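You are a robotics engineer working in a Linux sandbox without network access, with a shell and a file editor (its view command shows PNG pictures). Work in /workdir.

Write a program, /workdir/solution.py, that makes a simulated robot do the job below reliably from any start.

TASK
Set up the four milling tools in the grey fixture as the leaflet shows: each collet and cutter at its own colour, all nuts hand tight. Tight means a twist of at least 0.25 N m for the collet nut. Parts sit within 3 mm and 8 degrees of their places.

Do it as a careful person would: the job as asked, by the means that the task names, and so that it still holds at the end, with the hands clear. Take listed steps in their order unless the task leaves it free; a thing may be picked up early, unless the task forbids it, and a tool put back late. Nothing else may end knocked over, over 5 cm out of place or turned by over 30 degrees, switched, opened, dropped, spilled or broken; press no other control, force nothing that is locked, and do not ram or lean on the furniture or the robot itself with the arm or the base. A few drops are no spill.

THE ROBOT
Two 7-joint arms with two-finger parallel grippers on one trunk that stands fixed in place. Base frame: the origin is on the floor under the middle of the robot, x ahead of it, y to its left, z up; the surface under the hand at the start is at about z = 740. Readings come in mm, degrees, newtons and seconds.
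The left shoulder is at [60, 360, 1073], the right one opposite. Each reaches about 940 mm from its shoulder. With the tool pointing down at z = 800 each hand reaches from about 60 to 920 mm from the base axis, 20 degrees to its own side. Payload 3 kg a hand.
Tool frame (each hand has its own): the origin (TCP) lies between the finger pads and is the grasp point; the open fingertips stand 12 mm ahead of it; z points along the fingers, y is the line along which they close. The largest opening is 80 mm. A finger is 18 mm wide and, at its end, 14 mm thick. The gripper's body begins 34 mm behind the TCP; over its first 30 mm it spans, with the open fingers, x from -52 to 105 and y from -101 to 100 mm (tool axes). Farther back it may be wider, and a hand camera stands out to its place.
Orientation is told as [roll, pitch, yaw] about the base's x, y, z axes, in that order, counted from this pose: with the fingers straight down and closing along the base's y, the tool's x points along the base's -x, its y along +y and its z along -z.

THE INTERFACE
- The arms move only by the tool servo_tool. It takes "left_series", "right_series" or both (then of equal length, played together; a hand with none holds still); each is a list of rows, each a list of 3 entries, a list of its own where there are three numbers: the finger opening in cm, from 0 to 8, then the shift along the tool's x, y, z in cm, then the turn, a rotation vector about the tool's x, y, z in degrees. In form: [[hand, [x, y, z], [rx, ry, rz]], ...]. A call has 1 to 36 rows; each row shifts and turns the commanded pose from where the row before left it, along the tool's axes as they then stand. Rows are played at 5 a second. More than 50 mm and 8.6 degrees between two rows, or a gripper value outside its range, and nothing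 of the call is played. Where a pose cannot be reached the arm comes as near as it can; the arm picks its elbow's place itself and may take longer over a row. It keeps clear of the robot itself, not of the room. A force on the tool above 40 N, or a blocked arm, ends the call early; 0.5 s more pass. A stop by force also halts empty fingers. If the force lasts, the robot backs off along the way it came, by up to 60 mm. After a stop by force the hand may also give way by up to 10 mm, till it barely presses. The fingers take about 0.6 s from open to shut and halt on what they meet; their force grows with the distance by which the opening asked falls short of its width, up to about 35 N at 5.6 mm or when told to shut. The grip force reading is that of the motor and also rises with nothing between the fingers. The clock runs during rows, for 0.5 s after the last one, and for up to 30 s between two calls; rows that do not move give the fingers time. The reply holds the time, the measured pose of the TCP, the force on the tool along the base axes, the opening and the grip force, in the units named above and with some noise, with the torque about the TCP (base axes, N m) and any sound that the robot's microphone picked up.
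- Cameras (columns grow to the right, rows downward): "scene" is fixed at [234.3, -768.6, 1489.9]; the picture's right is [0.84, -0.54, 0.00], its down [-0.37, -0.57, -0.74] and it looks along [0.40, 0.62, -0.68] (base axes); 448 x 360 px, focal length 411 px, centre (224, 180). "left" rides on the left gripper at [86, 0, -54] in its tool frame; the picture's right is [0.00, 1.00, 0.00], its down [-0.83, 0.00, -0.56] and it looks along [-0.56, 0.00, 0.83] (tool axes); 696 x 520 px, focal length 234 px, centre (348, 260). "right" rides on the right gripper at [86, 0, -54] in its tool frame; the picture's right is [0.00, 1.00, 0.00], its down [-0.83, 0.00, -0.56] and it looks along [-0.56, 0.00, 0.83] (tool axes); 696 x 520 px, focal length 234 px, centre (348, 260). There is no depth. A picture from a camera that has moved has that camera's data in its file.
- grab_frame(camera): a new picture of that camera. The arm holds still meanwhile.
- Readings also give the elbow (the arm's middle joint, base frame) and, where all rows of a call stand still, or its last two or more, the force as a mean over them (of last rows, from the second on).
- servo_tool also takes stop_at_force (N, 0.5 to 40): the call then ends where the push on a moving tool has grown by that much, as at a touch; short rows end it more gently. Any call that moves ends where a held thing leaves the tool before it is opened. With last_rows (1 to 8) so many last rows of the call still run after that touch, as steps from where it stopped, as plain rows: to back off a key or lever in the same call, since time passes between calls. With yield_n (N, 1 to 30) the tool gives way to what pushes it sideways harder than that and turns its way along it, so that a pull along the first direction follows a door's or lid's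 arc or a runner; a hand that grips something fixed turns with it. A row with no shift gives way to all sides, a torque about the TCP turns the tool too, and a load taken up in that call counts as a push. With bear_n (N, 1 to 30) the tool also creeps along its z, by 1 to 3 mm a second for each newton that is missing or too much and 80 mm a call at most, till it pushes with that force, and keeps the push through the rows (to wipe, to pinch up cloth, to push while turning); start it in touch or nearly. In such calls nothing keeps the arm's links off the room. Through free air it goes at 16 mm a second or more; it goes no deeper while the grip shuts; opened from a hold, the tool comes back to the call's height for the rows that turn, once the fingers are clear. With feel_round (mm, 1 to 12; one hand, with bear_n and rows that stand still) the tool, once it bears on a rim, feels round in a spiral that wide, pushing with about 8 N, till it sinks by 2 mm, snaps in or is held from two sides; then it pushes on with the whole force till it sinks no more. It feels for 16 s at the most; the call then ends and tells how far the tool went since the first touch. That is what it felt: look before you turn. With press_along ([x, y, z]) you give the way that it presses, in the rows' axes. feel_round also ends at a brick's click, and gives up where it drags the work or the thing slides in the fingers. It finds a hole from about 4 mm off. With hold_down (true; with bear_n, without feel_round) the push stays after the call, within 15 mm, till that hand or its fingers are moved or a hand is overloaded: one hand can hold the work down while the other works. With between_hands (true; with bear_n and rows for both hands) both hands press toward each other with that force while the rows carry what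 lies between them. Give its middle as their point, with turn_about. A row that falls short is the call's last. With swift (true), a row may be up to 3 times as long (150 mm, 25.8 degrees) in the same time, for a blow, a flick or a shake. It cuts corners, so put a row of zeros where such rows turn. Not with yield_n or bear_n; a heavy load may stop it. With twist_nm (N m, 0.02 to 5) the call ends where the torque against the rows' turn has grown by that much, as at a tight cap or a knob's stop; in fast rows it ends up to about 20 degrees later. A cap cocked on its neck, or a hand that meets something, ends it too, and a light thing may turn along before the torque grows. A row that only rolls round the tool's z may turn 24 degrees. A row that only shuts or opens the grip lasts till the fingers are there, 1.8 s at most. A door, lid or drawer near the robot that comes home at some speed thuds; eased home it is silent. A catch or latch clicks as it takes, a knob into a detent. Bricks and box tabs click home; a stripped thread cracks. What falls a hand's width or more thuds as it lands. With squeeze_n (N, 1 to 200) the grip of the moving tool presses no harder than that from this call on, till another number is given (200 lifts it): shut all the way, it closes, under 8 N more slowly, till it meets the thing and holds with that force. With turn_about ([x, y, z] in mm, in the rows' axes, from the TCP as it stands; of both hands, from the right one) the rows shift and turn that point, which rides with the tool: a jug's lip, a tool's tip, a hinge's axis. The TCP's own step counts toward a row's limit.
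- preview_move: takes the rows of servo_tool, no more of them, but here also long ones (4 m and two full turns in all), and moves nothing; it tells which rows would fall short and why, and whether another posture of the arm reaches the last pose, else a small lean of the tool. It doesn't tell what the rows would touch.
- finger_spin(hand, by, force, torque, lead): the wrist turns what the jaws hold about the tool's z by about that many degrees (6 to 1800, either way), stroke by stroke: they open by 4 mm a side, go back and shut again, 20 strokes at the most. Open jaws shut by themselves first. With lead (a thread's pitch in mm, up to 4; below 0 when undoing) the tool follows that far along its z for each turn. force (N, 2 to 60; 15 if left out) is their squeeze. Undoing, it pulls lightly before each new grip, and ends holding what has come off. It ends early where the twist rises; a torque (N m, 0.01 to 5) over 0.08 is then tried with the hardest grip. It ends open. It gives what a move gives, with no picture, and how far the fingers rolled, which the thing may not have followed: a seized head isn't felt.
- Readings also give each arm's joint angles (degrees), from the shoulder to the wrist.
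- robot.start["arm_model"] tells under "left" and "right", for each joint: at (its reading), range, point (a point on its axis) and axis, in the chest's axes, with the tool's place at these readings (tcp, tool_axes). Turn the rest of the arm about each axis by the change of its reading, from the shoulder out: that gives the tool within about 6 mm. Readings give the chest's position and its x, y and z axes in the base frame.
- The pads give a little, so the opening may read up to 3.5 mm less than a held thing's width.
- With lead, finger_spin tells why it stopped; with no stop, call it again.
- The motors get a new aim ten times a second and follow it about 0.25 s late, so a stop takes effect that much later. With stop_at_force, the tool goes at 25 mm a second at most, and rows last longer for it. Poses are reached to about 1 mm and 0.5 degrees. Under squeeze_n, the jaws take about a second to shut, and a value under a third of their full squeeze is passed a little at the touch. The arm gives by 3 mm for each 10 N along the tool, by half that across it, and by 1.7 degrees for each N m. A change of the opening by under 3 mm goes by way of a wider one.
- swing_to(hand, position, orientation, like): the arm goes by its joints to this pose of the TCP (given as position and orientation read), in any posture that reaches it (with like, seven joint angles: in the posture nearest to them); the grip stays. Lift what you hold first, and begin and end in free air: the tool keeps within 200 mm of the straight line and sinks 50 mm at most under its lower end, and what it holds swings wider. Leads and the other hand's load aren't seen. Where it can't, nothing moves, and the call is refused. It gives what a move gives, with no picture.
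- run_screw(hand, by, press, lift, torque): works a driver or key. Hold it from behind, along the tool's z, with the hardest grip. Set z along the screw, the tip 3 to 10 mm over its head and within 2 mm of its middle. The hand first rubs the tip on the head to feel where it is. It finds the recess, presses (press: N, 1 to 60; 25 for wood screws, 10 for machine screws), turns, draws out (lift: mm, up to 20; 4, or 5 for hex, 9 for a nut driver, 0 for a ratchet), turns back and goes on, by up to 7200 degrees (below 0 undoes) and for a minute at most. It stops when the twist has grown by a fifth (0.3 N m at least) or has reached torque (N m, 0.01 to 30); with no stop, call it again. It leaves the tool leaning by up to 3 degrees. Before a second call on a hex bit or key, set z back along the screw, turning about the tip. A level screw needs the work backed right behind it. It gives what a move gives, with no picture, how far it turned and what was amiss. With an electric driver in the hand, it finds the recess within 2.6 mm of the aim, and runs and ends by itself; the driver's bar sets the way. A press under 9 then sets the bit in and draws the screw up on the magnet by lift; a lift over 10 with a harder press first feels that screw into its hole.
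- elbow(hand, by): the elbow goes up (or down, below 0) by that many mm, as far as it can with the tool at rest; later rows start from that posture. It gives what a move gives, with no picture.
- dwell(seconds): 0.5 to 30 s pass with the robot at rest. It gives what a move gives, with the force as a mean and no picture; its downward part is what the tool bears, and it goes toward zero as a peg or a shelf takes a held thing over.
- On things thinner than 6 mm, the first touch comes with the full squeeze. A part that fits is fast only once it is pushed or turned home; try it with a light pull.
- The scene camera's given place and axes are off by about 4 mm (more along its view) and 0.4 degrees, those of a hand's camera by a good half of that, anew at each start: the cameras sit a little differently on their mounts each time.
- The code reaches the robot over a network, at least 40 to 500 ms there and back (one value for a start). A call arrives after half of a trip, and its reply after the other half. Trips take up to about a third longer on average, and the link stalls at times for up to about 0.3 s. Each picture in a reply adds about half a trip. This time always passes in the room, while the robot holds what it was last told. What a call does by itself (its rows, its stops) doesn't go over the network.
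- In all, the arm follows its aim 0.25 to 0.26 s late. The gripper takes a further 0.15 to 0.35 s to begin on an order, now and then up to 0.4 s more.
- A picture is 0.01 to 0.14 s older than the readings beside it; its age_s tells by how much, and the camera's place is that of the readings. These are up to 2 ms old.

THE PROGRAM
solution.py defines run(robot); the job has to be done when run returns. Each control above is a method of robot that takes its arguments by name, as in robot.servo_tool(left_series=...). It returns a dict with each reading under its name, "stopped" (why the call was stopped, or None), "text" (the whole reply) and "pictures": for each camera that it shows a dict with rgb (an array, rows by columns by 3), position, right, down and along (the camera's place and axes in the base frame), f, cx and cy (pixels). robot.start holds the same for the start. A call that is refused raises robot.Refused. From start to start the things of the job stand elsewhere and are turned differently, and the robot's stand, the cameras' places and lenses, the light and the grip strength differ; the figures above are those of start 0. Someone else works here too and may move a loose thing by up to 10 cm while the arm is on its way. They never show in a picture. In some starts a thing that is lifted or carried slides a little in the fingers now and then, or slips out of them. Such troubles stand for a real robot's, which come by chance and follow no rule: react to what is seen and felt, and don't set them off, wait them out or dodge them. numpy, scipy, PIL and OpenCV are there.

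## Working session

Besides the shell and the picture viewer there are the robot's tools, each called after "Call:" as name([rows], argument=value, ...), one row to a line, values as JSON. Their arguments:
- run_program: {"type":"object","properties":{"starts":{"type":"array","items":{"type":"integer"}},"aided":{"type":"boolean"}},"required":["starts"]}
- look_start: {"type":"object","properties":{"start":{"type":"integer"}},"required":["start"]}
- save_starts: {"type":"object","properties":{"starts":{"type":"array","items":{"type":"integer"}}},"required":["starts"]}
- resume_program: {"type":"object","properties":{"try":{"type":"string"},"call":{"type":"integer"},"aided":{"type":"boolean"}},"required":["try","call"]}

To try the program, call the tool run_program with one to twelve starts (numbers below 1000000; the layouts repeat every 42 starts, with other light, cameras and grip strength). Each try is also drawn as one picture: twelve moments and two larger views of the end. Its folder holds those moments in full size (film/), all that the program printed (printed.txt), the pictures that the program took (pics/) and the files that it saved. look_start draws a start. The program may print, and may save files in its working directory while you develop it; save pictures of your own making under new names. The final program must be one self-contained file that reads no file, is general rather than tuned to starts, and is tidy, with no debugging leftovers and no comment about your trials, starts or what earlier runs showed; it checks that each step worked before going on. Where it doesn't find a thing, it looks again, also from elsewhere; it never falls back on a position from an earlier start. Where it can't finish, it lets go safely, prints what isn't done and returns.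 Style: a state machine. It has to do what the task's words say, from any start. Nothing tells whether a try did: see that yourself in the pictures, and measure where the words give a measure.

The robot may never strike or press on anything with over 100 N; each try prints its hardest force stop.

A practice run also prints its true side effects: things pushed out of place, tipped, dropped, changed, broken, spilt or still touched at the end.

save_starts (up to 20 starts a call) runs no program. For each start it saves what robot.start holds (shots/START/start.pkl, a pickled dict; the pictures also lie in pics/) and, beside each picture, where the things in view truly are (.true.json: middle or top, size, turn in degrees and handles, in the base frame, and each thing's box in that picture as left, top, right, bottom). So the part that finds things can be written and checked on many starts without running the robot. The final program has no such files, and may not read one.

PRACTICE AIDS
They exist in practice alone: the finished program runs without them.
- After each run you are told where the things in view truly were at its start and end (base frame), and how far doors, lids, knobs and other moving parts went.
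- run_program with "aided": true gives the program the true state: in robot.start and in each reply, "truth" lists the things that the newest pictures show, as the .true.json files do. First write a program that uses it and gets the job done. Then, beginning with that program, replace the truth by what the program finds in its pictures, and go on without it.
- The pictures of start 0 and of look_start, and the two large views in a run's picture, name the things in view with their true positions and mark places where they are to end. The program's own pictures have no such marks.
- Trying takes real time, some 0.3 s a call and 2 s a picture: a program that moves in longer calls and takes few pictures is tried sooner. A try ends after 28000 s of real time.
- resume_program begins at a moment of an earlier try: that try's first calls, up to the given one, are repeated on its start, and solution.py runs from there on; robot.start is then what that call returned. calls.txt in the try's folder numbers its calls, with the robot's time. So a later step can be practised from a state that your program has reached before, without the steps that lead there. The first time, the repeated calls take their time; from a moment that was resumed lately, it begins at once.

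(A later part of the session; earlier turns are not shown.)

Call:
run_program(starts=[19,20,21,22,23,25,26,27,28], aided=true)

```text
start 19: the program ran to its end; ended at 83 s after 54 calls; force stops 0; side effects: none; picture: runs/034_start19/film.png
truly, at the start (base frame, mm): tool holder middle [905.0, 183.0, 763.0], turned -130.0 degrees; red collet middle [688.0, -336.0, 757.0], turned 104.0 degrees; ball nose cutter middle [658.0, -488.0, 779.0], turned 157.0 degrees; tool holder middle [541.0, 389.0, 763.0], turned 179.0 degrees; yellow collet middle [449.0, -470.0, 757.0], turned -117.0 degrees; taper cutter middle [769.0, -535.0, 781.0], turned 157.0 degrees; tool holder middle [698.0, 268.0, 804.0], turned 0.0 degrees; green collet middle [792.0, -479.0, 763.0], turned 157.0 degrees; end cutter middle [603.0, -465.0, 781.0], turned 157.0 degrees; tool holder middle [700.0, 65.0, 762.0], turned -136.0 degrees; blue collet middle [681.0, -433.0, 763.0], turned 157.0 degrees; roughing cutter middle [714.0, -511.0, 780.0], turned 157.0 degrees; collet nut middle [786.0, -7.0, 752.0], turned -91.0 degrees; collet nut middle [810.0, -134.0, 752.0], turned -66.0 degrees; collet nut middle [718.0, -200.0, 752.0], turned 172.0 degrees; collet nut middle [749.0, -272.0, 752.0], turned 122.0 degrees
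truly, at the end (base frame, mm): tool holder middle [905.0, 183.0, 763.0], turned -130.0 degrees; red collet middle [688.0, -336.0, 757.0], turned 104.0 degrees; ball nose cutter middle [658.0, -488.0, 779.0], turned 157.0 degrees; tool holder middle [541.0, 389.0, 763.0], turned 179.0 degrees; yellow collet middle [449.0, -470.0, 757.0], turned -117.0 degrees; taper cutter middle [769.0, -535.0, 781.0], turned 157.0 degrees; tool holder middle [698.0, 268.0, 804.0], turned 0.0 degrees; green collet middle [792.0, -479.0, 763.0], turned 157.0 degrees; end cutter middle [603.0, -465.0, 781.0], turned 157.0 degrees; tool holder middle [700.0, 65.0, 762.0], turned -136.0 degrees; blue collet middle [681.0, -433.0, 763.0], turned 157.0 degrees; roughing cutter middle [714.0, -511.0, 780.0], turned 157.0 degrees; collet nut middle [786.0, -7.0, 752.0], turned -91.0 degrees; collet nut middle [810.0, -134.0, 752.0], turned -66.0 degrees; collet nut middle [718.0, -200.0, 752.0], turned 172.0 degrees; collet nut middle [749.0, -272.0, 752.0], turned 122.0 degrees

start 20: the program ran to its end; ended at 64 s after 54 calls; force stops 0; side effects: none; picture: runs/034_start20/film.png
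truly, at the start (base frame, mm): tool holder middle [495.0, 225.0, 763.0], turned 97.0 degrees; red collet middle [726.0, -344.0, 763.0], turned 171.0 degrees; ball nose cutter middle [657.0, -393.0, 779.0], turned 171.0 degrees; tool holder middle [551.0, 160.0, 763.0], turned -134.0 degrees; yellow collet middle [447.0, -347.0, 757.0], turned -161.0 degrees; taper cutter middle [776.0, -412.0, 781.0], turned 171.0 degrees; tool holder middle [814.0, 326.0, 763.0], turned 50.0 degrees; green collet middle [785.0, -353.0, 763.0], turned 171.0 degrees; end cutter middle [598.0, -384.0, 781.0], turned 171.0 degrees; tool holder middle [384.0, 215.0, 763.0], turned 125.0 degrees; blue collet middle [667.0, -334.0, 763.0], turned 171.0 degrees; roughing cutter middle [716.0, -403.0, 780.0], turned 171.0 degrees; collet nut middle [698.0, 156.0, 752.0], turned 99.0 degrees; collet nut middle [804.0, -14.0, 752.0], turned -103.0 degrees; collet nut middle [779.0, -94.0, 752.0], turned 130.0 degrees; collet nut middle [692.0, -247.0, 752.0], turned -85.0 degrees
truly, at the end (base frame, mm): tool holder middle [495.0, 225.0, 763.0], turned 97.0 degrees; red collet middle [726.0, -344.0, 763.0], turned 171.0 degrees; ball nose cutter middle [657.0, -393.0, 779.0], turned 171.0 degrees; tool holder middle [551.0, 160.0, 763.0], turned -134.0 degrees; yellow collet middle [447.0, -347.0, 757.0], turned -161.0 degrees; taper cutter middle [776.0, -412.0, 781.0], turned 171.0 degrees; tool holder middle [814.0, 326.0, 763.0], turned 50.0 degrees; green collet middle [785.0, -353.0, 763.0], turned 171.0 degrees; end cutter middle [598.0, -384.0, 781.0], turned 171.0 degrees; tool holder middle [384.0, 215.0, 763.0], turned 125.0 degrees; blue collet middle [667.0, -334.0,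 763.0], turned 171.0 degrees; roughing cutter middle [716.0, -403.0, 780.0], turned 171.0 degrees; collet nut middle [698.0, 156.0, 752.0], turned 99.0 degrees; collet nut middle [804.0, -14.0, 752.0], turned -103.0 degrees; collet nut middle [779.0, -94.0, 752.0], turned 130.0 degrees; collet nut middle [692.0, -247.0, 752.0], turned -85.0 degrees

start 21: the program ran to its end; ended at 87 s after 54 calls; force stops 0; side effects: none; picture: runs/034_start21/film.png
truly, at the start (base frame, mm): tool holder middle [526.0, 174.0, 761.0], turned -56.0 degrees; red collet middle [633.0, -395.0, 763.0], turned -174.0 degrees; ball nose cutter middle [580.0, -461.0, 779.0], turned -174.0 degrees; tool holder middle [453.0, -63.0, 763.0], turned 95.0 degrees; yellow collet middle [556.0, -307.0, 757.0], turned 103.0 degrees; taper cutter middle [699.0, -448.0, 781.0], turned -174.0 degrees; tool holder middle [417.0, 270.0, 763.0], turned -154.0 degrees; green collet middle [704.0, -299.0, 757.0], turned 74.0 degrees; end cutter middle [520.0, -467.0, 781.0], turned -174.0 degrees; tool holder middle [620.0, 421.0, 763.0], turned 19.0 degrees; blue collet middle [718.0, -204.0, 757.0], turned 136.0 degrees; roughing cutter middle [640.0, -454.0, 780.0], turned -174.0 degrees; collet nut middle [761.0, 102.0, 752.0], turned -12.0 degrees; collet nut middle [704.0, 19.0, 752.0], turned 7.0 degrees; collet nut middle [725.0, -144.0, 752.0], turned 74.0 degrees; collet nut middle [812.0, -188.0, 752.0], turned -18.0 degrees
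truly, at the end (base frame, mm): tool holder middle [526.0, 174.0, 761.0], turned -56.0 degrees; red collet middle [633.0, -395.0, 763.0], turned -174.0 degrees; ball nose cutter middle [580.0, -461.0, 779.0], turned -174.0 degrees; tool holder middle [453.0, -63.0, 763.0], turned 95.0 degrees; yellow collet middle [556.0, -307.0, 757.0], turned 103.0 degrees; taper cutter middle [699.0, -448.0, 781.0], turned -174.0 degrees; tool holder middle [417.0, 270.0, 763.0], turned -154.0 degrees; green collet middle [704.0, -299.0, 757.0], turned 74.0 degrees; end cutter middle [520.0, -467.0, 781.0], turned -174.0 degrees; tool holder middle [620.0, 421.0, 763.0], turned 19.0 degrees; blue collet middle [718.0, -204.0, 757.0], turned 136.0 degrees; roughing cutter middle [640.0, -454.0, 780.0], turned -174.0 degrees; collet nut middle [761.0, 102.0, 752.0], turned -12.0 degrees; collet nut middle [704.0, 19.0, 752.0], turned 7.0 degrees; collet nut middle [725.0, -144.0, 752.0], turned 74.0 degrees; collet nut middle [812.0, -188.0, 752.0], turned -18.0 degrees

start 22: the program ran to its end; ended at 76 s after 53 calls; force stops 0; side effects: none; picture: runs/034_start22/film.png
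truly, at the start (base frame, mm): tool holder middle [732.0, -44.0, 761.0], turned 178.0 degrees; red collet middle [793.0, -352.0, 757.0], turned 33.0 degrees; ball nose cutter middle [620.0, -593.0, 779.0], turned 164.0 degrees; tool holder middle [429.0, 48.0, 763.0], turned -44.0 degrees; yellow collet middle [467.0, -387.0, 757.0], turned 47.0 degrees; taper cutter middle [735.0, -625.0, 781.0], turned 164.0 degrees; tool holder middle [803.0, 178.0, 763.0], turned -49.0 degrees; green collet middle [848.0, -366.0, 757.0], turned 1.0 degrees; end cutter middle [562.0, -576.0, 781.0], turned 164.0 degrees; tool holder middle [483.0, -156.0, 761.0], turned -56.0 degrees; blue collet middle [636.0, -535.0, 763.0], turned 164.0 degrees; roughing cutter middle [678.0, -609.0, 780.0], turned 164.0 degrees; collet nut middle [823.0, -60.0, 752.0], turned -170.0 degrees; collet nut middle [790.0, -181.0, 752.0], turned 94.0 degrees; collet nut middle [717.0, -227.0, 752.0], turned -102.0 degrees; collet nut middle [716.0, -344.0, 752.0], turned -77.0 degrees
truly, at the end (base frame, mm): tool holder middle [732.0, -44.0, 761.0], turned 178.0 degrees; red collet middle [793.0, -352.0, 757.0], turned 33.0 degrees; ball nose cutter middle [620.0, -593.0, 779.0], turned 164.0 degrees; tool holder middle [429.0, 48.0, 763.0], turned -44.0 degrees; yellow collet middle [467.0, -387.0, 757.0], turned 47.0 degrees; taper cutter middle [735.0, -625.0, 781.0], turned 164.0 degrees; tool holder middle [803.0, 178.0, 763.0], turned -49.0 degrees; green collet middle [848.0, -366.0, 757.0], turned 1.0 degrees; end cutter middle [562.0, -576.0, 781.0], turned 164.0 degrees; tool holder middle [483.0, -156.0, 761.0], turned -56.0 degrees; blue collet middle [636.0, -535.0, 763.0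], turned 164.0 degrees; roughing cutter middle [678.0, -609.0, 780.0], turned 164.0 degrees; collet nut middle [823.0, -60.0, 752.0], turned -170.0 degrees; collet nut middle [790.0, -181.0, 752.0], turned 94.0 degrees; collet nut middle [717.0, -227.0, 752.0], turned -102.0 degrees; collet nut middle [716.0, -344.0, 752.0], turned -77.0 degrees

start 23: the program ran to its end; ended at 63 s after 54 calls; force stops 0; side effects: none; picture: runs/034_start23/film.png
truly, at the start (base frame, mm): tool holder middle [390.0, 70.0, 763.0], turned 62.0 degrees; red collet middle [775.0, -301.0, 757.0], turned 29.0 degrees; ball nose cutter middle [585.0, -489.0, 779.0], turned -179.0 degrees; tool holder middle [896.0, 243.0, 763.0], turned 157.0 degrees; yellow collet middle [578.0, -323.0, 757.0], turned 76.0 degrees; taper cutter middle [705.0, -486.0, 781.0], turned -179.0 degrees; tool holder middle [474.0, 347.0, 763.0], turned 89.0 degrees; green collet middle [844.0, -390.0, 757.0], turned 21.0 degrees; end cutter middle [525.0, -490.0, 781.0], turned -179.0 degrees; tool holder middle [707.0, 347.0, 763.0], turned -170.0 degrees; blue collet middle [495.0, -267.0, 757.0], turned 174.0 degrees; roughing cutter middle [645.0, -487.0, 780.0], turned -179.0 degrees; collet nut middle [738.0, 56.0, 752.0], turned -56.0 degrees; collet nut middle [701.0, -68.0, 752.0], turned 17.0 degrees; collet nut middle [706.0, -226.0, 752.0], turned -38.0 degrees; collet nut middle [867.0, -258.0, 752.0], turned 2.0 degrees
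truly, at the end (base frame, mm): tool holder middle [390.0, 70.0, 763.0], turned 62.0 degrees; red collet middle [775.0, -301.0, 757.0], turned 29.0 degrees; ball nose cutter middle [585.0, -489.0, 779.0], turned -179.0 degrees; tool holder middle [896.0, 243.0, 763.0], turned 157.0 degrees; yellow collet middle [578.0, -323.0, 757.0], turned 76.0 degrees; taper cutter middle [705.0, -486.0, 781.0], turned -179.0 degrees; tool holder middle [474.0, 347.0, 763.0], turned 89.0 degrees; green collet middle [844.0, -390.0, 757.0], turned 21.0 degrees; end cutter middle [525.0, -490.0, 781.0], turned -179.0 degrees; tool holder middle [707.0, 347.0, 763.0], turned -170.0 degrees; blue collet middle [495.0, -267.0, 757.0], turned 174.0 degrees; roughing cutter middle [645.0, -487.0, 780.0], turned -179.0 degrees; collet nut middle [738.0, 56.0, 752.0], turned -56.0 degrees; collet nut middle [701.0, -68.0, 752.0], turned 17.0 degrees; collet nut middle [706.0, -226.0, 752.0], turned -38.0 degrees; collet nut middle [867.0, -258.0, 752.0], turned 2.0 degrees

start 25: the program ran to its end; ended at 86 s after 53 calls; force stops 0; side effects: none; picture: runs/034_start25/film.png
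truly, at the start (base frame, mm): tool holder middle [891.0, 273.0, 763.0], turned 147.0 degrees; red collet middle [798.0, -316.0, 757.0], turned -82.0 degrees; ball nose cutter middle [616.0, -464.0, 779.0], turned -174.0 degrees; tool holder middle [563.0, 301.0, 763.0], turned -79.0 degrees; yellow collet middle [535.0, -208.0, 757.0], turned 127.0 degrees; taper cutter middle [736.0, -452.0, 781.0], turned -174.0 degrees; tool holder middle [490.0, 87.0, 763.0], turned -129.0 degrees; green collet middle [854.0, -325.0, 757.0], turned 111.0 degrees; end cutter middle [557.0, -470.0, 781.0], turned -174.0 degrees; tool holder middle [841.0, 119.0, 763.0], turned 5.0 degrees; blue collet middle [597.0, -227.0, 757.0], turned 41.0 degrees; roughing cutter middle [676.0, -458.0, 780.0], turned -174.0 degrees; collet nut middle [750.0, -75.0, 752.0], turned 168.0 degrees; collet nut middle [756.0, -161.0, 752.0], turned -54.0 degrees; collet nut middle [831.0, -91.0, 752.0], turned 180.0 degrees; collet nut middle [801.0, -245.0, 752.0], turned 66.0 degrees
truly, at the end (base frame, mm): tool holder middle [891.0, 273.0, 763.0], turned 147.0 degrees; red collet middle [798.0, -316.0, 757.0], turned -82.0 degrees; ball nose cutter middle [616.0, -464.0, 779.0], turned -174.0 degrees; tool holder middle [563.0, 301.0, 763.0], turned -79.0 degrees; yellow collet middle [535.0, -208.0, 757.0], turned 127.0 degrees; taper cutter middle [736.0, -452.0, 781.0], turned -174.0 degrees; tool holder middle [490.0, 87.0, 763.0], turned -129.0 degrees; green collet middle [854.0, -325.0, 757.0], turned 111.0 degrees; end cutter middle [557.0, -470.0, 781.0], turned -174.0 degrees; tool holder middle [841.0, 119.0, 763.0], turned 5.0 degrees; blue collet middle [597.0, -227.0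, 757.0], turned 41.0 degrees; roughing cutter middle [676.0, -458.0, 780.0], turned -174.0 degrees; collet nut middle [750.0, -75.0, 752.0], turned 168.0 degrees; collet nut middle [756.0, -161.0, 752.0], turned -54.0 degrees; collet nut middle [831.0, -91.0, 752.0], turned 180.0 degrees; collet nut middle [801.0, -245.0, 752.0], turned 66.0 degrees

start 26: the program ran to its end; ended at 63 s after 53 calls; force stops 0; side effects: none; picture: runs/034_start26/film.png
truly, at the start (base frame, mm): tool holder middle [797.0, 147.0, 763.0], turned 84.0 degrees; red collet middle [654.0, -447.0, 763.0], turned 171.0 degrees; ball nose cutter middle [585.0, -496.0, 779.0], turned 171.0 degrees; tool holder middle [533.0, -21.0, 765.0], turned 12.0 degrees; yellow collet middle [510.0, -327.0, 757.0], turned -120.0 degrees; taper cutter middle [704.0, -516.0, 781.0], turned 171.0 degrees; tool holder middle [702.0, 65.0, 763.0], turned -50.0 degrees; green collet middle [825.0, -338.0, 757.0], turned -46.0 degrees; end cutter middle [526.0, -486.0, 781.0], turned 171.0 degrees; tool holder middle [517.0, 74.0, 763.0], turned 97.0 degrees; blue collet middle [765.0, -304.0, 757.0], turned -86.0 degrees; roughing cutter middle [644.0, -506.0, 780.0], turned 171.0 degrees; collet nut middle [804.0, -57.0, 752.0], turned 164.0 degrees; collet nut middle [719.0, -62.0, 752.0], turned 102.0 degrees; collet nut middle [757.0, -147.0, 752.0], turned 79.0 degrees; collet nut middle [703.0, -288.0, 752.0], turned -76.0 degrees
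truly, at the end (base frame, mm): tool holder middle [797.0, 147.0, 763.0], turned 84.0 degrees; red collet middle [654.0, -447.0, 763.0], turned 171.0 degrees; ball nose cutter middle [585.0, -496.0, 779.0], turned 171.0 degrees; tool holder middle [533.0, -21.0, 765.0], turned 12.0 degrees; yellow collet middle [510.0, -327.0, 757.0], turned -120.0 degrees; taper cutter middle [704.0, -516.0, 781.0], turned 171.0 degrees; tool holder middle [702.0, 65.0, 763.0], turned -50.0 degrees; green collet middle [825.0, -338.0, 757.0], turned -46.0 degrees; end cutter middle [526.0, -486.0, 781.0], turned 171.0 degrees; tool holder middle [517.0, 74.0, 763.0], turned 97.0 degrees; blue collet middle [765.0, -304.0, 757.0], turned -86.0 degrees; roughing cutter middle [644.0, -506.0, 780.0], turned 171.0 degrees; collet nut middle [804.0, -57.0, 752.0], turned 164.0 degrees; collet nut middle [719.0, -62.0, 752.0], turned 102.0 degrees; collet nut middle [757.0, -147.0, 752.0], turned 79.0 degrees; collet nut middle [703.0, -288.0, 752.0], turned -76.0 degrees

start 27: the program ran to its end; ended at 84 s after 53 calls; force stops 0; side effects: none; picture: runs/034_start27/film.png
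truly, at the start (base frame, mm): tool holder middle [536.0, -45.0, 763.0], turned -137.0 degrees; red collet middle [583.0, -537.0, 763.0], turned -173.0 degrees; ball nose cutter middle [531.0, -604.0, 779.0], turned -173.0 degrees; tool holder middle [771.0, -11.0, 763.0], turned 179.0 degrees; yellow collet middle [464.0, -553.0, 763.0], turned -173.0 degrees; taper cutter middle [650.0, -589.0, 781.0], turned -173.0 degrees; tool holder middle [698.0, 273.0, 763.0], turned -153.0 degrees; green collet middle [755.0, -428.0, 757.0], turned -164.0 degrees; end cutter middle [472.0, -612.0, 781.0], turned -173.0 degrees; tool holder middle [453.0, 188.0, 763.0], turned 22.0 degrees; blue collet middle [676.0, -454.0, 757.0], turned 176.0 degrees; roughing cutter middle [591.0, -597.0, 780.0], turned -173.0 degrees; collet nut middle [802.0, -100.0, 752.0], turned -108.0 degrees; collet nut middle [721.0, -205.0, 752.0], turned 54.0 degrees; collet nut middle [723.0, -342.0, 752.0], turned 30.0 degrees; collet nut middle [810.0, -270.0, 752.0], turned 28.0 degrees
truly, at the end (base frame, mm): tool holder middle [536.0, -45.0, 763.0], turned -137.0 degrees; red collet middle [583.0, -537.0, 763.0], turned -173.0 degrees; ball nose cutter middle [531.0, -604.0, 779.0], turned -173.0 degrees; tool holder middle [771.0, -11.0, 763.0], turned 179.0 degrees; yellow collet middle [464.0, -553.0, 763.0], turned -173.0 degrees; taper cutter middle [650.0, -589.0, 781.0], turned -173.0 degrees; tool holder middle [698.0, 273.0, 763.0], turned -153.0 degrees; green collet middle [755.0, -428.0, 757.0], turned -164.0 degrees; end cutter middle [472.0, -612.0, 781.0], turned -173.0 degrees; tool holder middle [453.0, 188.0, 763.0], turned 22.0 degrees; blue collet middle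 [676.0, -454.0, 757.0], turned 176.0 degrees; roughing cutter middle [591.0, -597.0, 780.0], turned -173.0 degrees; collet nut middle [802.0, -100.0, 752.0], turned -108.0 degrees; collet nut middle [721.0, -205.0, 752.0], turned 54.0 degrees; collet nut middle [723.0, -342.0, 752.0], turned 30.0 degrees; collet nut middle [810.0, -270.0, 752.0], turned 28.0 degrees

start 28: the program ran to its end; ended at 75 s after 53 calls; force stops 0; side effects: none; picture: runs/034_start28/film.png
truly, at the start (base frame, mm): tool holder middle [790.0, 288.0, 763.0], turned -57.0 degrees; red collet middle [771.0, -164.0, 757.0], turned 86.0 degrees; ball nose cutter middle [567.0, -449.0, 779.0], turned -168.0 degrees; tool holder middle [453.0, 3.0, 763.0], turned -77.0 degrees; yellow collet middle [510.0, -128.0, 757.0], turned -99.0 degrees; taper cutter middle [684.0, -424.0, 781.0], turned -168.0 degrees; tool holder middle [805.0, 412.0, 763.0], turned -171.0 degrees; green collet middle [809.0, -225.0, 757.0], turned -180.0 degrees; end cutter middle [508.0, -462.0, 781.0], turned -168.0 degrees; tool holder middle [650.0, 156.0, 763.0], turned -99.0 degrees; blue collet middle [593.0, -275.0, 757.0], turned 76.0 degrees; roughing cutter middle [626.0, -437.0, 780.0], turned -168.0 degrees; collet nut middle [742.0, 102.0, 752.0], turned -7.0 degrees; collet nut middle [776.0, -25.0, 752.0], turned -113.0 degrees; collet nut middle [849.0, -77.0, 752.0], turned 64.0 degrees; collet nut middle [696.0, -239.0, 752.0], turned -86.0 degrees
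truly, at the end (base frame, mm): tool holder middle [790.0, 288.0, 763.0], turned -57.0 degrees; red collet middle [771.0, -164.0, 757.0], turned 86.0 degrees; ball nose cutter middle [567.0, -449.0, 779.0], turned -168.0 degrees; tool holder middle [453.0, 3.0, 763.0], turned -77.0 degrees; yellow collet middle [510.0, -128.0, 757.0], turned -99.0 degrees; taper cutter middle [684.0, -424.0, 781.0], turned -168.0 degrees; tool holder middle [805.0, 412.0, 763.0], turned -171.0 degrees; green collet middle [809.0, -225.0, 757.0], turned -180.0 degrees; end cutter middle [508.0, -462.0, 781.0], turned -168.0 degrees; tool holder middle [650.0, 156.0, 763.0], turned -99.0 degrees; blue collet middle [593.0, -275.0, 757.0], turned 76.0 degrees; roughing cutter middle [626.0, -437.0, 780.0], turned -168.0 degrees; collet nut middle [742.0, 102.0, 752.0], turned -7.0 degrees; collet nut middle [776.0, -25.0, 752.0], turned -113.0 degrees; collet nut middle [849.0, -77.0, 752.0], turned 64.0 degrees; collet nut middle [696.0, -239.0, 752.0], turned -86.0 degrees
```

Call:
run_program(starts=[29,30,31,33,34,36,37,39,40], aided=true)

```text
start 29: the program ran to its end; ended at 73 s after 53 calls; force stops 0; side effects: none; picture: runs/035_start29/film.png
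truly, at the start (base frame, mm): tool holder middle [671.0, 406.0, 763.0], turned 176.0 degrees; red collet middle [677.0, -382.0, 763.0], turned -166.0 degrees; ball nose cutter middle [633.0, -455.0, 779.0], turned -166.0 degrees; tool holder middle [828.0, 106.0, 763.0], turned -79.0 degrees; yellow collet middle [566.0, -186.0, 757.0], turned 153.0 degrees; taper cutter middle [749.0, -426.0, 781.0], turned -166.0 degrees; tool holder middle [538.0, 198.0, 763.0], turned 21.0 degrees; green collet middle [884.0, -400.0, 757.0], turned 86.0 degrees; end cutter middle [575.0, -469.0, 781.0], turned -166.0 degrees; tool holder middle [488.0, -15.0, 763.0], turned 143.0 degrees; blue collet middle [618.0, -397.0, 763.0], turned -166.0 degrees; roughing cutter middle [691.0, -440.0, 780.0], turned -166.0 degrees; collet nut middle [879.0, -65.0, 752.0], turned 6.0 degrees; collet nut middle [746.0, -31.0, 752.0], turned -40.0 degrees; collet nut middle [823.0, -150.0, 752.0], turned -128.0 degrees; collet nut middle [848.0, -298.0, 752.0], turned -80.0 degrees
truly, at the end (base frame, mm): tool holder middle [671.0, 406.0, 763.0], turned 176.0 degrees; red collet middle [677.0, -382.0, 763.0], turned -166.0 degrees; ball nose cutter middle [633.0, -455.0, 779.0], turned -166.0 degrees; tool holder middle [828.0, 106.0, 763.0], turned -79.0 degrees; yellow collet middle [566.0, -186.0, 757.0], turned 153.0 degrees; taper cutter middle [749.0, -426.0, 781.0], turned -166.0 degrees; tool holder middle [538.0, 198.0, 763.0], turned 21.0 degrees; green collet middle [884.0, -400.0, 757.0], turned 86.0 degrees; end cutter middle [575.0, -469.0, 781.0], turned -166.0 degrees; tool holder middle [488.0, -15.0, 763.0], turned 143.0 degrees; blue collet middle [618.0, -397.0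, 763.0], turned -166.0 degrees; roughing cutter middle [691.0, -440.0, 780.0], turned -166.0 degrees; collet nut middle [879.0, -65.0, 752.0], turned 6.0 degrees; collet nut middle [746.0, -31.0, 752.0], turned -40.0 degrees; collet nut middle [823.0, -150.0, 752.0], turned -128.0 degrees; collet nut middle [848.0, -298.0, 752.0], turned -80.0 degrees

start 30: the program ran to its end; ended at 72 s after 53 calls; force stops 0; side effects: none; picture: runs/035_start30/film.png
truly, at the start (base frame, mm): tool holder middle [483.0, -12.0, 763.0], turned -79.0 degrees; red collet middle [671.0, -472.0, 763.0], turned -174.0 degrees; ball nose cutter middle [617.0, -537.0, 779.0], turned -174.0 degrees; tool holder middle [472.0, 130.0, 763.0], turned -176.0 degrees; yellow collet middle [556.0, -390.0, 757.0], turned 106.0 degrees; taper cutter middle [736.0, -525.0, 781.0], turned -174.0 degrees; tool holder middle [554.0, 23.0, 764.0], turned -29.0 degrees; green collet middle [755.0, -360.0, 757.0], turned 124.0 degrees; end cutter middle [557.0, -543.0, 781.0], turned -174.0 degrees; tool holder middle [808.0, 190.0, 763.0], turned 58.0 degrees; blue collet middle [707.0, -399.0, 757.0], turned -3.0 degrees; roughing cutter middle [676.0, -531.0, 780.0], turned -174.0 degrees; collet nut middle [704.0, 3.0, 752.0], turned 114.0 degrees; collet nut middle [765.0, -127.0, 752.0], turned 164.0 degrees; collet nut middle [845.0, -91.0, 752.0], turned 14.0 degrees; collet nut middle [734.0, -286.0, 752.0], turned 87.0 degrees
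truly, at the end (base frame, mm): tool holder middle [483.0, -12.0, 763.0], turned -79.0 degrees; red collet middle [671.0, -472.0, 763.0], turned -174.0 degrees; ball nose cutter middle [617.0, -537.0, 779.0], turned -174.0 degrees; tool holder middle [472.0, 130.0, 763.0], turned -176.0 degrees; yellow collet middle [556.0, -390.0, 757.0], turned 106.0 degrees; taper cutter middle [736.0, -525.0, 781.0], turned -174.0 degrees; tool holder middle [554.0, 23.0, 764.0], turned -29.0 degrees; green collet middle [755.0, -360.0, 757.0], turned 124.0 degrees; end cutter middle [557.0, -543.0, 781.0], turned -174.0 degrees; tool holder middle [808.0, 190.0, 763.0], turned 58.0 degrees; blue collet middle [707.0, -399.0, 757.0], turned -3.0 degrees; roughing cutter middle [676.0, -531.0, 780.0], turned -174.0 degrees; collet nut middle [704.0, 3.0, 752.0], turned 114.0 degrees; collet nut middle [765.0, -127.0, 752.0], turned 164.0 degrees; collet nut middle [845.0, -91.0, 752.0], turned 14.0 degrees; collet nut middle [734.0, -286.0, 752.0], turned 87.0 degrees

start 31: the program ran to its end; ended at 83 s after 53 calls; force stops 0; side effects: none; picture: runs/035_start31/film.png
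truly, at the start (base frame, mm): tool holder middle [509.0, 175.0, 763.0], turned 0.0 degrees; red collet middle [704.0, -405.0, 757.0], turned 71.0 degrees; ball nose cutter middle [657.0, -547.0, 779.0], turned 160.0 degrees; tool holder middle [382.0, -44.0, 763.0], turned 74.0 degrees; yellow collet middle [437.0, -425.0, 757.0], turned -137.0 degrees; taper cutter middle [770.0, -588.0, 781.0], turned 160.0 degrees; tool holder middle [877.0, 223.0, 763.0], turned 2.0 degrees; green collet middle [695.0, -299.0, 757.0], turned -90.0 degrees; end cutter middle [601.0, -526.0, 781.0], turned 160.0 degrees; tool holder middle [433.0, -198.0, 763.0], turned 71.0 degrees; blue collet middle [576.0, -384.0, 757.0], turned -105.0 degrees; roughing cutter middle [714.0, -567.0, 780.0], turned 160.0 degrees; collet nut middle [788.0, 6.0, 752.0], turned -77.0 degrees; collet nut middle [728.0, -114.0, 752.0], turned 127.0 degrees; collet nut middle [737.0, -194.0, 752.0], turned 77.0 degrees; collet nut middle [842.0, -327.0, 752.0], turned -47.0 degrees
truly, at the end (base frame, mm): tool holder middle [509.0, 175.0, 763.0], turned 0.0 degrees; red collet middle [704.0, -405.0, 757.0], turned 71.0 degrees; ball nose cutter middle [657.0, -547.0, 779.0], turned 160.0 degrees; tool holder middle [382.0, -44.0, 763.0], turned 74.0 degrees; yellow collet middle [437.0, -425.0, 757.0], turned -137.0 degrees; taper cutter middle [770.0, -588.0, 781.0], turned 160.0 degrees; tool holder middle [877.0, 223.0, 763.0], turned 2.0 degrees; green collet middle [695.0, -299.0, 757.0], turned -90.0 degrees; end cutter middle [601.0, -526.0, 781.0], turned 160.0 degrees; tool holder middle [433.0, -198.0, 763.0], turned 71.0 degrees; blue collet middle [576.0, -384.0, 757.0], turned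 -105.0 degrees; roughing cutter middle [714.0, -567.0, 780.0], turned 160.0 degrees; collet nut middle [788.0, 6.0, 752.0], turned -77.0 degrees; collet nut middle [728.0, -114.0, 752.0], turned 127.0 degrees; collet nut middle [737.0, -194.0, 752.0], turned 77.0 degrees; collet nut middle [842.0, -327.0, 752.0], turned -47.0 degrees

start 33: the program ran to its end; ended at 67 s after 54 calls; force stops 0; side effects: none; picture: runs/035_start33/film.png
truly, at the start (base frame, mm): tool holder middle [440.0, 22.0, 763.0], turned 71.0 degrees; red collet middle [666.0, -369.0, 763.0], turned -172.0 degrees; ball nose cutter middle [615.0, -437.0, 779.0], turned -172.0 degrees; tool holder middle [869.0, 227.0, 763.0], turned 85.0 degrees; yellow collet middle [547.0, -385.0, 763.0], turned -172.0 degrees; taper cutter middle [734.0, -421.0, 781.0], turned -172.0 degrees; tool holder middle [465.0, 186.0, 763.0], turned 116.0 degrees; green collet middle [855.0, -391.0, 757.0], turned 94.0 degrees; end cutter middle [556.0, -445.0, 781.0], turned -172.0 degrees; tool holder middle [583.0, 31.0, 761.0], turned -10.0 degrees; blue collet middle [607.0, -377.0, 763.0], turned -172.0 degrees; roughing cutter middle [674.0, -429.0, 780.0], turned -172.0 degrees; collet nut middle [870.0, 100.0, 752.0], turned -146.0 degrees; collet nut middle [870.0, -128.0, 752.0], turned 27.0 degrees; collet nut middle [791.0, -100.0, 752.0], turned 125.0 degrees; collet nut middle [795.0, -216.0, 752.0], turned 6.0 degrees
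truly, at the end (base frame, mm): tool holder middle [440.0, 22.0, 763.0], turned 71.0 degrees; red collet middle [666.0, -369.0, 763.0], turned -172.0 degrees; ball nose cutter middle [615.0, -437.0, 779.0], turned -172.0 degrees; tool holder middle [869.0, 227.0, 763.0], turned 85.0 degrees; yellow collet middle [547.0, -385.0, 763.0], turned -172.0 degrees; taper cutter middle [734.0, -421.0, 781.0], turned -172.0 degrees; tool holder middle [465.0, 186.0, 763.0], turned 116.0 degrees; green collet middle [855.0, -391.0, 757.0], turned 94.0 degrees; end cutter middle [556.0, -445.0, 781.0], turned -172.0 degrees; tool holder middle [583.0, 31.0, 761.0], turned -10.0 degrees; blue collet middle [607.0, -377.0, 763.0], turned -172.0 degrees; roughing cutter middle [674.0, -429.0, 780.0], turned -172.0 degrees; collet nut middle [870.0, 100.0, 752.0], turned -146.0 degrees; collet nut middle [870.0, -128.0, 752.0], turned 27.0 degrees; collet nut middle [791.0, -100.0, 752.0], turned 125.0 degrees; collet nut middle [795.0, -216.0, 752.0], turned 6.0 degrees

start 34: the program ran to its end; ended at 61 s after 53 calls; force stops 0; side effects: none; picture: runs/035_start34/film.png
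truly, at the start (base frame, mm): tool holder middle [832.0, 211.0, 763.0], turned 86.0 degrees; red collet middle [696.0, -288.0, 757.0], turned -147.0 degrees; ball nose cutter middle [609.0, -511.0, 779.0], turned 175.0 degrees; tool holder middle [521.0, -29.0, 763.0], turned 126.0 degrees; yellow collet middle [505.0, -329.0, 757.0], turned 168.0 degrees; taper cutter middle [729.0, -521.0, 781.0], turned 175.0 degrees; tool holder middle [394.0, 12.0, 763.0], turned 109.0 degrees; green collet middle [781.0, -279.0, 757.0], turned 22.0 degrees; end cutter middle [549.0, -506.0, 781.0], turned 175.0 degrees; tool holder middle [707.0, 406.0, 763.0], turned -55.0 degrees; blue collet middle [683.0, -386.0, 757.0], turned 30.0 degrees; roughing cutter middle [669.0, -516.0, 780.0], turned 175.0 degrees; collet nut middle [815.0, -43.0, 752.0], turned -178.0 degrees; collet nut middle [734.0, 13.0, 752.0], turned 105.0 degrees; collet nut middle [700.0, -65.0, 752.0], turned 36.0 degrees; collet nut middle [776.0, -194.0, 752.0], turned 59.0 degrees
truly, at the end (base frame, mm): tool holder middle [832.0, 211.0, 763.0], turned 86.0 degrees; red collet middle [696.0, -288.0, 757.0], turned -147.0 degrees; ball nose cutter middle [609.0, -511.0, 779.0], turned 175.0 degrees; tool holder middle [521.0, -29.0, 763.0], turned 126.0 degrees; yellow collet middle [505.0, -329.0, 757.0], turned 168.0 degrees; taper cutter middle [729.0, -521.0, 781.0], turned 175.0 degrees; tool holder middle [394.0, 12.0, 763.0], turned 109.0 degrees; green collet middle [781.0, -279.0, 757.0], turned 22.0 degrees; end cutter middle [549.0, -506.0, 781.0], turned 175.0 degrees; tool holder middle [707.0, 406.0, 763.0], turned -55.0 degrees; blue collet middle [683.0, -386.0, 757.0],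 turned 30.0 degrees; roughing cutter middle [669.0, -516.0, 780.0], turned 175.0 degrees; collet nut middle [815.0, -43.0, 752.0], turned -178.0 degrees; collet nut middle [734.0, 13.0, 752.0], turned 105.0 degrees; collet nut middle [700.0, -65.0, 752.0], turned 36.0 degrees; collet nut middle [776.0, -194.0, 752.0], turned 59.0 degrees

start 36: the program ran to its end; ended at 61 s after 53 calls; force stops 0; side effects: none; picture: runs/035_start36/film.png
truly, at the start (base frame, mm): tool holder middle [447.0, 0.0, 763.0], turned -12.0 degrees; red collet middle [548.0, -206.0, 757.0], turned -145.0 degrees; ball nose cutter middle [660.0, -508.0, 779.0], turned -178.0 degrees; tool holder middle [811.0, -62.0, 763.0], turned 151.0 degrees; yellow collet middle [536.0, -309.0, 757.0], turned -146.0 degrees; taper cutter middle [780.0, -504.0, 781.0], turned -178.0 degrees; tool holder middle [825.0, 239.0, 763.0], turned -172.0 degrees; green collet middle [805.0, -259.0, 757.0], turned 146.0 degrees; end cutter middle [600.0, -509.0, 781.0], turned -178.0 degrees; tool holder middle [805.0, 76.0, 763.0], turned 5.0 degrees; blue collet middle [658.0, -448.0, 763.0], turned -178.0 degrees; roughing cutter middle [720.0, -506.0, 780.0], turned -178.0 degrees; collet nut middle [706.0, 88.0, 752.0], turned 70.0 degrees; collet nut middle [707.0, -104.0, 752.0], turned 50.0 degrees; collet nut middle [733.0, -214.0, 752.0], turned -30.0 degrees; collet nut middle [726.0, -287.0, 752.0], turned -172.0 degrees
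truly, at the end (base frame, mm): tool holder middle [447.0, 0.0, 763.0], turned -12.0 degrees; red collet middle [548.0, -206.0, 757.0], turned -145.0 degrees; ball nose cutter middle [660.0, -508.0, 779.0], turned -178.0 degrees; tool holder middle [811.0, -62.0, 763.0], turned 151.0 degrees; yellow collet middle [536.0, -309.0, 757.0], turned -146.0 degrees; taper cutter middle [780.0, -504.0, 781.0], turned -178.0 degrees; tool holder middle [825.0, 239.0, 763.0], turned -172.0 degrees; green collet middle [805.0, -259.0, 757.0], turned 146.0 degrees; end cutter middle [600.0, -509.0, 781.0], turned -178.0 degrees; tool holder middle [805.0, 76.0, 763.0], turned 5.0 degrees; blue collet middle [658.0, -448.0, 763.0], turned -178.0 degrees; roughing cutter middle [720.0, -506.0, 780.0], turned -178.0 degrees; collet nut middle [706.0, 88.0, 752.0], turned 70.0 degrees; collet nut middle [707.0, -104.0, 752.0], turned 50.0 degrees; collet nut middle [733.0, -214.0, 752.0], turned -30.0 degrees; collet nut middle [726.0, -287.0, 752.0], turned -172.0 degrees

start 37: the program ran to its end; ended at 65 s after 53 calls; force stops 0; side effects: none; picture: runs/035_start37/film.png
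truly, at the start (base frame, mm): tool holder middle [704.0, 102.0, 762.0], turned -105.0 degrees; red collet middle [745.0, -420.0, 763.0], turned -162.0 degrees; ball nose cutter middle [706.0, -496.0, 779.0], turned -162.0 degrees; tool holder middle [465.0, 125.0, 763.0], turned -171.0 degrees; yellow collet middle [419.0, -375.0, 757.0], turned 46.0 degrees; taper cutter middle [820.0, -458.0, 781.0], turned -162.0 degrees; tool holder middle [802.0, 192.0, 763.0], turned 29.0 degrees; green collet middle [841.0, -384.0, 757.0], turned -135.0 degrees; end cutter middle [649.0, -514.0, 781.0], turned -162.0 degrees; tool holder middle [459.0, -98.0, 763.0], turned -134.0 degrees; blue collet middle [674.0, -404.0, 757.0], turned 19.0 degrees; roughing cutter middle [763.0, -477.0, 780.0], turned -162.0 degrees; collet nut middle [845.0, 32.0, 752.0], turned -112.0 degrees; collet nut middle [722.0, -51.0, 752.0], turned -25.0 degrees; collet nut middle [818.0, -147.0, 752.0], turned 39.0 degrees; collet nut middle [735.0, -167.0, 752.0], turned -33.0 degrees
truly, at the end (base frame, mm): tool holder middle [704.0, 102.0, 762.0], turned -105.0 degrees; red collet middle [745.0, -420.0, 763.0], turned -162.0 degrees; ball nose cutter middle [706.0, -496.0, 779.0], turned -162.0 degrees; tool holder middle [465.0, 125.0, 763.0], turned -171.0 degrees; yellow collet middle [419.0, -375.0, 757.0], turned 46.0 degrees; taper cutter middle [820.0, -458.0, 781.0], turned -162.0 degrees; tool holder middle [802.0, 192.0, 763.0], turned 29.0 degrees; green collet middle [841.0, -384.0, 757.0], turned -135.0 degrees; end cutter middle [649.0, -514.0, 781.0], turned -162.0 degrees; tool holder middle [459.0, -98.0, 763.0], turned -134.0 degrees; blue collet middle [674.0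, -404.0, 757.0], turned 19.0 degrees; roughing cutter middle [763.0, -477.0, 780.0], turned -162.0 degrees; collet nut middle [845.0, 32.0, 752.0], turned -112.0 degrees; collet nut middle [722.0, -51.0, 752.0], turned -25.0 degrees; collet nut middle [818.0, -147.0, 752.0], turned 39.0 degrees; collet nut middle [735.0, -167.0, 752.0], turned -33.0 degrees

start 39: the program ran to its end; ended at 77 s after 53 calls; force stops 0; side effects: none; picture: runs/035_start39/film.png
truly, at the start (base frame, mm): tool holder middle [409.0, -127.0, 763.0], turned -97.0 degrees; red collet middle [737.0, -433.0, 757.0], turned 125.0 degrees; ball nose cutter middle [652.0, -627.0, 779.0], turned -178.0 degrees; tool holder middle [594.0, -250.0, 763.0], turned -150.0 degrees; yellow collet middle [433.0, -392.0, 757.0], turned 77.0 degrees; taper cutter middle [772.0, -624.0, 781.0], turned -178.0 degrees; tool holder middle [714.0, 204.0, 763.0], turned 179.0 degrees; green collet middle [784.0, -487.0, 757.0], turned -134.0 degrees; end cutter middle [592.0, -628.0, 781.0], turned -178.0 degrees; tool holder middle [841.0, 34.0, 763.0], turned 89.0 degrees; blue collet middle [837.0, -440.0, 757.0], turned 122.0 degrees; roughing cutter middle [712.0, -625.0, 780.0], turned -178.0 degrees; collet nut middle [748.0, -198.0, 752.0], turned -54.0 degrees; collet nut middle [886.0, -200.0, 752.0], turned -137.0 degrees; collet nut middle [796.0, -354.0, 752.0], turned 31.0 degrees; collet nut middle [774.0, -283.0, 752.0], turned 87.0 degrees
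truly, at the end (base frame, mm): tool holder middle [409.0, -127.0, 763.0], turned -97.0 degrees; red collet middle [737.0, -433.0, 757.0], turned 125.0 degrees; ball nose cutter middle [652.0, -627.0, 779.0], turned -178.0 degrees; tool holder middle [594.0, -250.0, 763.0], turned -150.0 degrees; yellow collet middle [433.0, -392.0, 757.0], turned 77.0 degrees; taper cutter middle [772.0, -624.0, 781.0], turned -178.0 degrees; tool holder middle [714.0, 204.0, 763.0], turned 179.0 degrees; green collet middle [784.0, -487.0, 757.0], turned -134.0 degrees; end cutter middle [592.0, -628.0, 781.0], turned -178.0 degrees; tool holder middle [841.0, 34.0, 763.0], turned 89.0 degrees; blue collet middle [837.0, -440.0, 757.0], turned 122.0 degrees; roughing cutter middle [712.0, -625.0, 780.0], turned -178.0 degrees; collet nut middle [748.0, -198.0, 752.0], turned -54.0 degrees; collet nut middle [886.0, -200.0, 752.0], turned -137.0 degrees; collet nut middle [796.0, -354.0, 752.0], turned 31.0 degrees; collet nut middle [774.0, -283.0, 752.0], turned 87.0 degrees

start 40: the program ran to its end; ended at 67 s after 53 calls; force stops 0; side effects: none; picture: runs/035_start40/film.png
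truly, at the start (base frame, mm): tool holder middle [884.0, 123.0, 763.0], turned -120.0 degrees; red collet middle [717.0, -479.0, 757.0], turned 116.0 degrees; ball nose cutter middle [535.0, -622.0, 779.0], turned -162.0 degrees; tool holder middle [826.0, -46.0, 763.0], turned -87.0 degrees; yellow collet middle [422.0, -355.0, 757.0], turned -46.0 degrees; taper cutter middle [649.0, -585.0, 781.0], turned -162.0 degrees; tool holder middle [511.0, -137.0, 763.0], turned 85.0 degrees; green collet middle [783.0, -495.0, 757.0], turned -57.0 degrees; end cutter middle [478.0, -641.0, 781.0], turned -162.0 degrees; tool holder middle [585.0, 278.0, 763.0], turned 151.0 degrees; blue collet middle [665.0, -424.0, 757.0], turned -108.0 degrees; roughing cutter middle [592.0, -603.0, 780.0], turned -162.0 degrees; collet nut middle [748.0, -40.0, 752.0], turned -88.0 degrees; collet nut middle [807.0, -150.0, 752.0], turned 41.0 degrees; collet nut middle [729.0, -289.0, 752.0], turned 166.0 degrees; collet nut middle [772.0, -387.0, 752.0], turned -153.0 degrees
truly, at the end (base frame, mm): tool holder middle [884.0, 123.0, 763.0], turned -120.0 degrees; red collet middle [717.0, -479.0, 757.0], turned 116.0 degrees; ball nose cutter middle [535.0, -622.0, 779.0], turned -162.0 degrees; tool holder middle [826.0, -46.0, 763.0], turned -87.0 degrees; yellow collet middle [422.0, -355.0, 757.0], turned -46.0 degrees; taper cutter middle [649.0, -585.0, 781.0], turned -162.0 degrees; tool holder middle [511.0, -137.0, 763.0], turned 85.0 degrees; green collet middle [783.0, -495.0, 757.0], turned -57.0 degrees; end cutter middle [478.0, -641.0, 781.0], turned -162.0 degrees; tool holder middle [585.0, 278.0, 763.0], turned 151.0 degrees; blue collet middle [665.0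, -424.0, 757.0], turned -108.0 degrees; roughing cutter middle [592.0, -603.0, 780.0], turned -162.0 degrees; collet nut middle [748.0, -40.0, 752.0], turned -88.0 degrees; collet nut middle [807.0, -150.0, 752.0], turned 41.0 degrees; collet nut middle [729.0, -289.0, 752.0], turned 166.0 degrees; collet nut middle [772.0, -387.0, 752.0], turned -153.0 degrees
```

```bash
cd /workdir/tools; (nohup sh -c 'python3 allv.py ../runs/034_start* ../runs/035_start* > /tmp/v34.txt 2>&1' >/dev/null 2>&1 &); sleep 500; cat /tmp/v33.txt /tmp/v34.txt /tmp/d33.txt
```

```text
0 True 20 41s 0.60 0.69 0.72 0.58 worst 1.6 [blue collet [624.0, -461.0, 763.0] tilt 0: e0.9 a0 g0.54]
10 True 20 45s 0.58 0.71 0.68 0.63 worst 1.6
11 False 19 35s 0.58 0.70 0.70 0.62 worst 1.3 **MISS tool holder [488.0, 370.0, 763.0] 90**
14 False 19 26s 0.58 0.71 0.71 0.57 worst 1.5 **MISS tool holder [845.0, -69.0, 765.0] 90**
16 True 20 13s 0.61 0.66 0.72 0.56 worst 2.3 [red collet [674.0, -396.0, 757.0] tilt 0: e2.3 a0 g0.61] [blue cutter [694.0, -571.0, 780.0] tilt 0: e2.2 a0 g0.66]
17 True 20 21s 0.60 0.70 0.74 0.58 worst 2.1
3 True 20 50s 0.59 0.72 0.68 0.58 worst 1.9 **MISS tool holder [489.0, 251.0, 763.0] 90**
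5 True 20 24s 0.59 0.64 0.72 0.59 worst 2.1
6 True 20 21s 0.58 0.71 0.71 0.59 worst 1.7
7 True 20 25s 0.59 0.67 0.73 0.61 worst 1.6
8 True 20 18s 0.59 0.64 0.70 0.58 worst 1.4
9 True 20 47s 0.57 0.65 0.68 0.58 worst 1.6 [blue collet [513.0, -454.0, 763.0] tilt 0: e1.0 a0 g0.54]
19 True 20 23s 0.60 0.64 0.67 0.62 worst 1.5
20 True 20 61s 0.58 0.73 0.67 0.61 worst 1.2
21 True 20 24s 0.58 0.68 0.70 0.59 worst 1.9
22 True 20 28s 0.59 0.69 0.72 0.60 worst 2.4 [blue collet [636.0, -535.0, 763.0] tilt 0: e2.4 a0 g0.56]
23 True 20 17s 0.59 0.66 0.73 0.63 worst 1.5
25 True 20 18s 0.61 0.71 0.75 0.58 worst 1.4
26 False 19 27s 0.61 0.68 0.73 0.59 worst 1.3 **MISS tool holder [517.0, 74.0, 763.0] 90**
27 False 19 31s 0.60 0.68 0.69 0.56 worst 1.4 **MISS tool holder [698.0, 273.0, 763.0] 90**
28 True 20 17s 0.59 0.73 0.74 0.58 worst 1.6
29 False 19 31s 0.56 0.69 0.77 0.57 worst 2.0 **MISS collet nut [848.0, -298.0, 752.0] 0**
30 False 0 2s worst 0.0 **MISS tool holder [483.0, -12.0, 763.0] 90** **MISS red collet [671.0, -472.0, 763.0] 0** **MISS red cutter [617.0, -537.0, 779.0] 0** **MISS tool holder [472.0, 130.0, 763.0] 90** **MISS yellow collet [556.0, -390.0, 757.0] 0** **MISS yellow cutter [736.0, -525.0, 781.0] 0** **MISS tool holder [554.0, 23.0, 764.0] 90** **MISS green collet [755.0, -360.0, 757.0] 0** **MISS green cutter [557.0, -543.0, 781.0] 0** **MISS tool holder [808.0, 190.0, 763.0] 90** **MISS blue collet [707.0, -399.0, 757.0] 0** **MISS blue cutter [676.0, -531.0, 780.0] 0** **MISS collet nut [704.0, 3.0, 752.0] 0** **MISS collet nut [765.0, -127.0, 752.0] 0** **MISS collet nut [845.0, -91.0, 752.0] 0** **MISS collet nut [734.0, -286.0, 752.0] 0**
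31 True 20 35s 0.60 0.68 0.73 0.59 worst 1.4
33 True 20 35s 0.59 0.72 0.70 0.62 worst 1.6
34 True 20 16s 0.60 0.72 0.72 0.60 worst 1.0
36 True 20 25s 0.59 0.68 0.68 0.58 worst 2.1
37 True 20 27s 0.57 0.73 0.79 0.55 worst 1.7
39 True 20 18s 0.59 0.68 0.72 0.62 worst 1.9
40 True 20 18s 0.61 0.68 0.70 0.60 worst 1.4
0 59s [nut@758,-89 w42.0 r5] r3 l6 [holder@579,25 w32.0 l3] l2 [holder@804,25 w28.0 l4] l4 | l1 r2 r1 r1 | r0 r0 r0 r0 | r2 r3 r4/20 **STUCK [('collet nut', [875.0, -56.0, 752.0])]**
3 46s r3 l4 [holder@712,-117 w16.0 r6] r3 [holder@668,101 w16.0 l9] l2 | l1 r2 r1 r1 | r0 r0 r0 r1 | r2/20 r2/20 l3/20 r6 |
5 53s l4 [holder@841,192 w28.0 l4] l3 [holder@666,108 w16.0 l5] r4 [holder@741,-47 w16.0 r7] l5 | l1 r2 r1 r2/20 | r0 r0 r0 r0 | r2 l2/20 r4 r4/30 |
6 49s r3 l4 l10 [holder@835,275 w28.0 l4] l3 | l1 r2 r1 r9/24 | r0 r0 r0 r0 | r2 r2/20 r2/20 l4/20 |
7 54s l4 r5 [holder@736,336 w32.0 l3] l3 [holder@761,66 w28.0 l2] l3 | r2 r1 r1 r2 | r0 r0 r0 r0 | r2 r3/20 r2/20 r2/20 |
8 59s r3 l4 [holder@760,82 w28.0 l3] l3 [holder@710,-43 w16.0 r6] r3 | r1 r1 r1 r1 | r0 r0 r0 r0 | r2 r3 r2/20 r2/20 |
9 46s r3 r8 [holder@822,231 w16.0 l5] l3 [holder@704,80 w16.0 l5] l3 | l1 r2 r1 r1 | r0 r0 r0 r0 | r2 r2/20 l2 r5 |
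```

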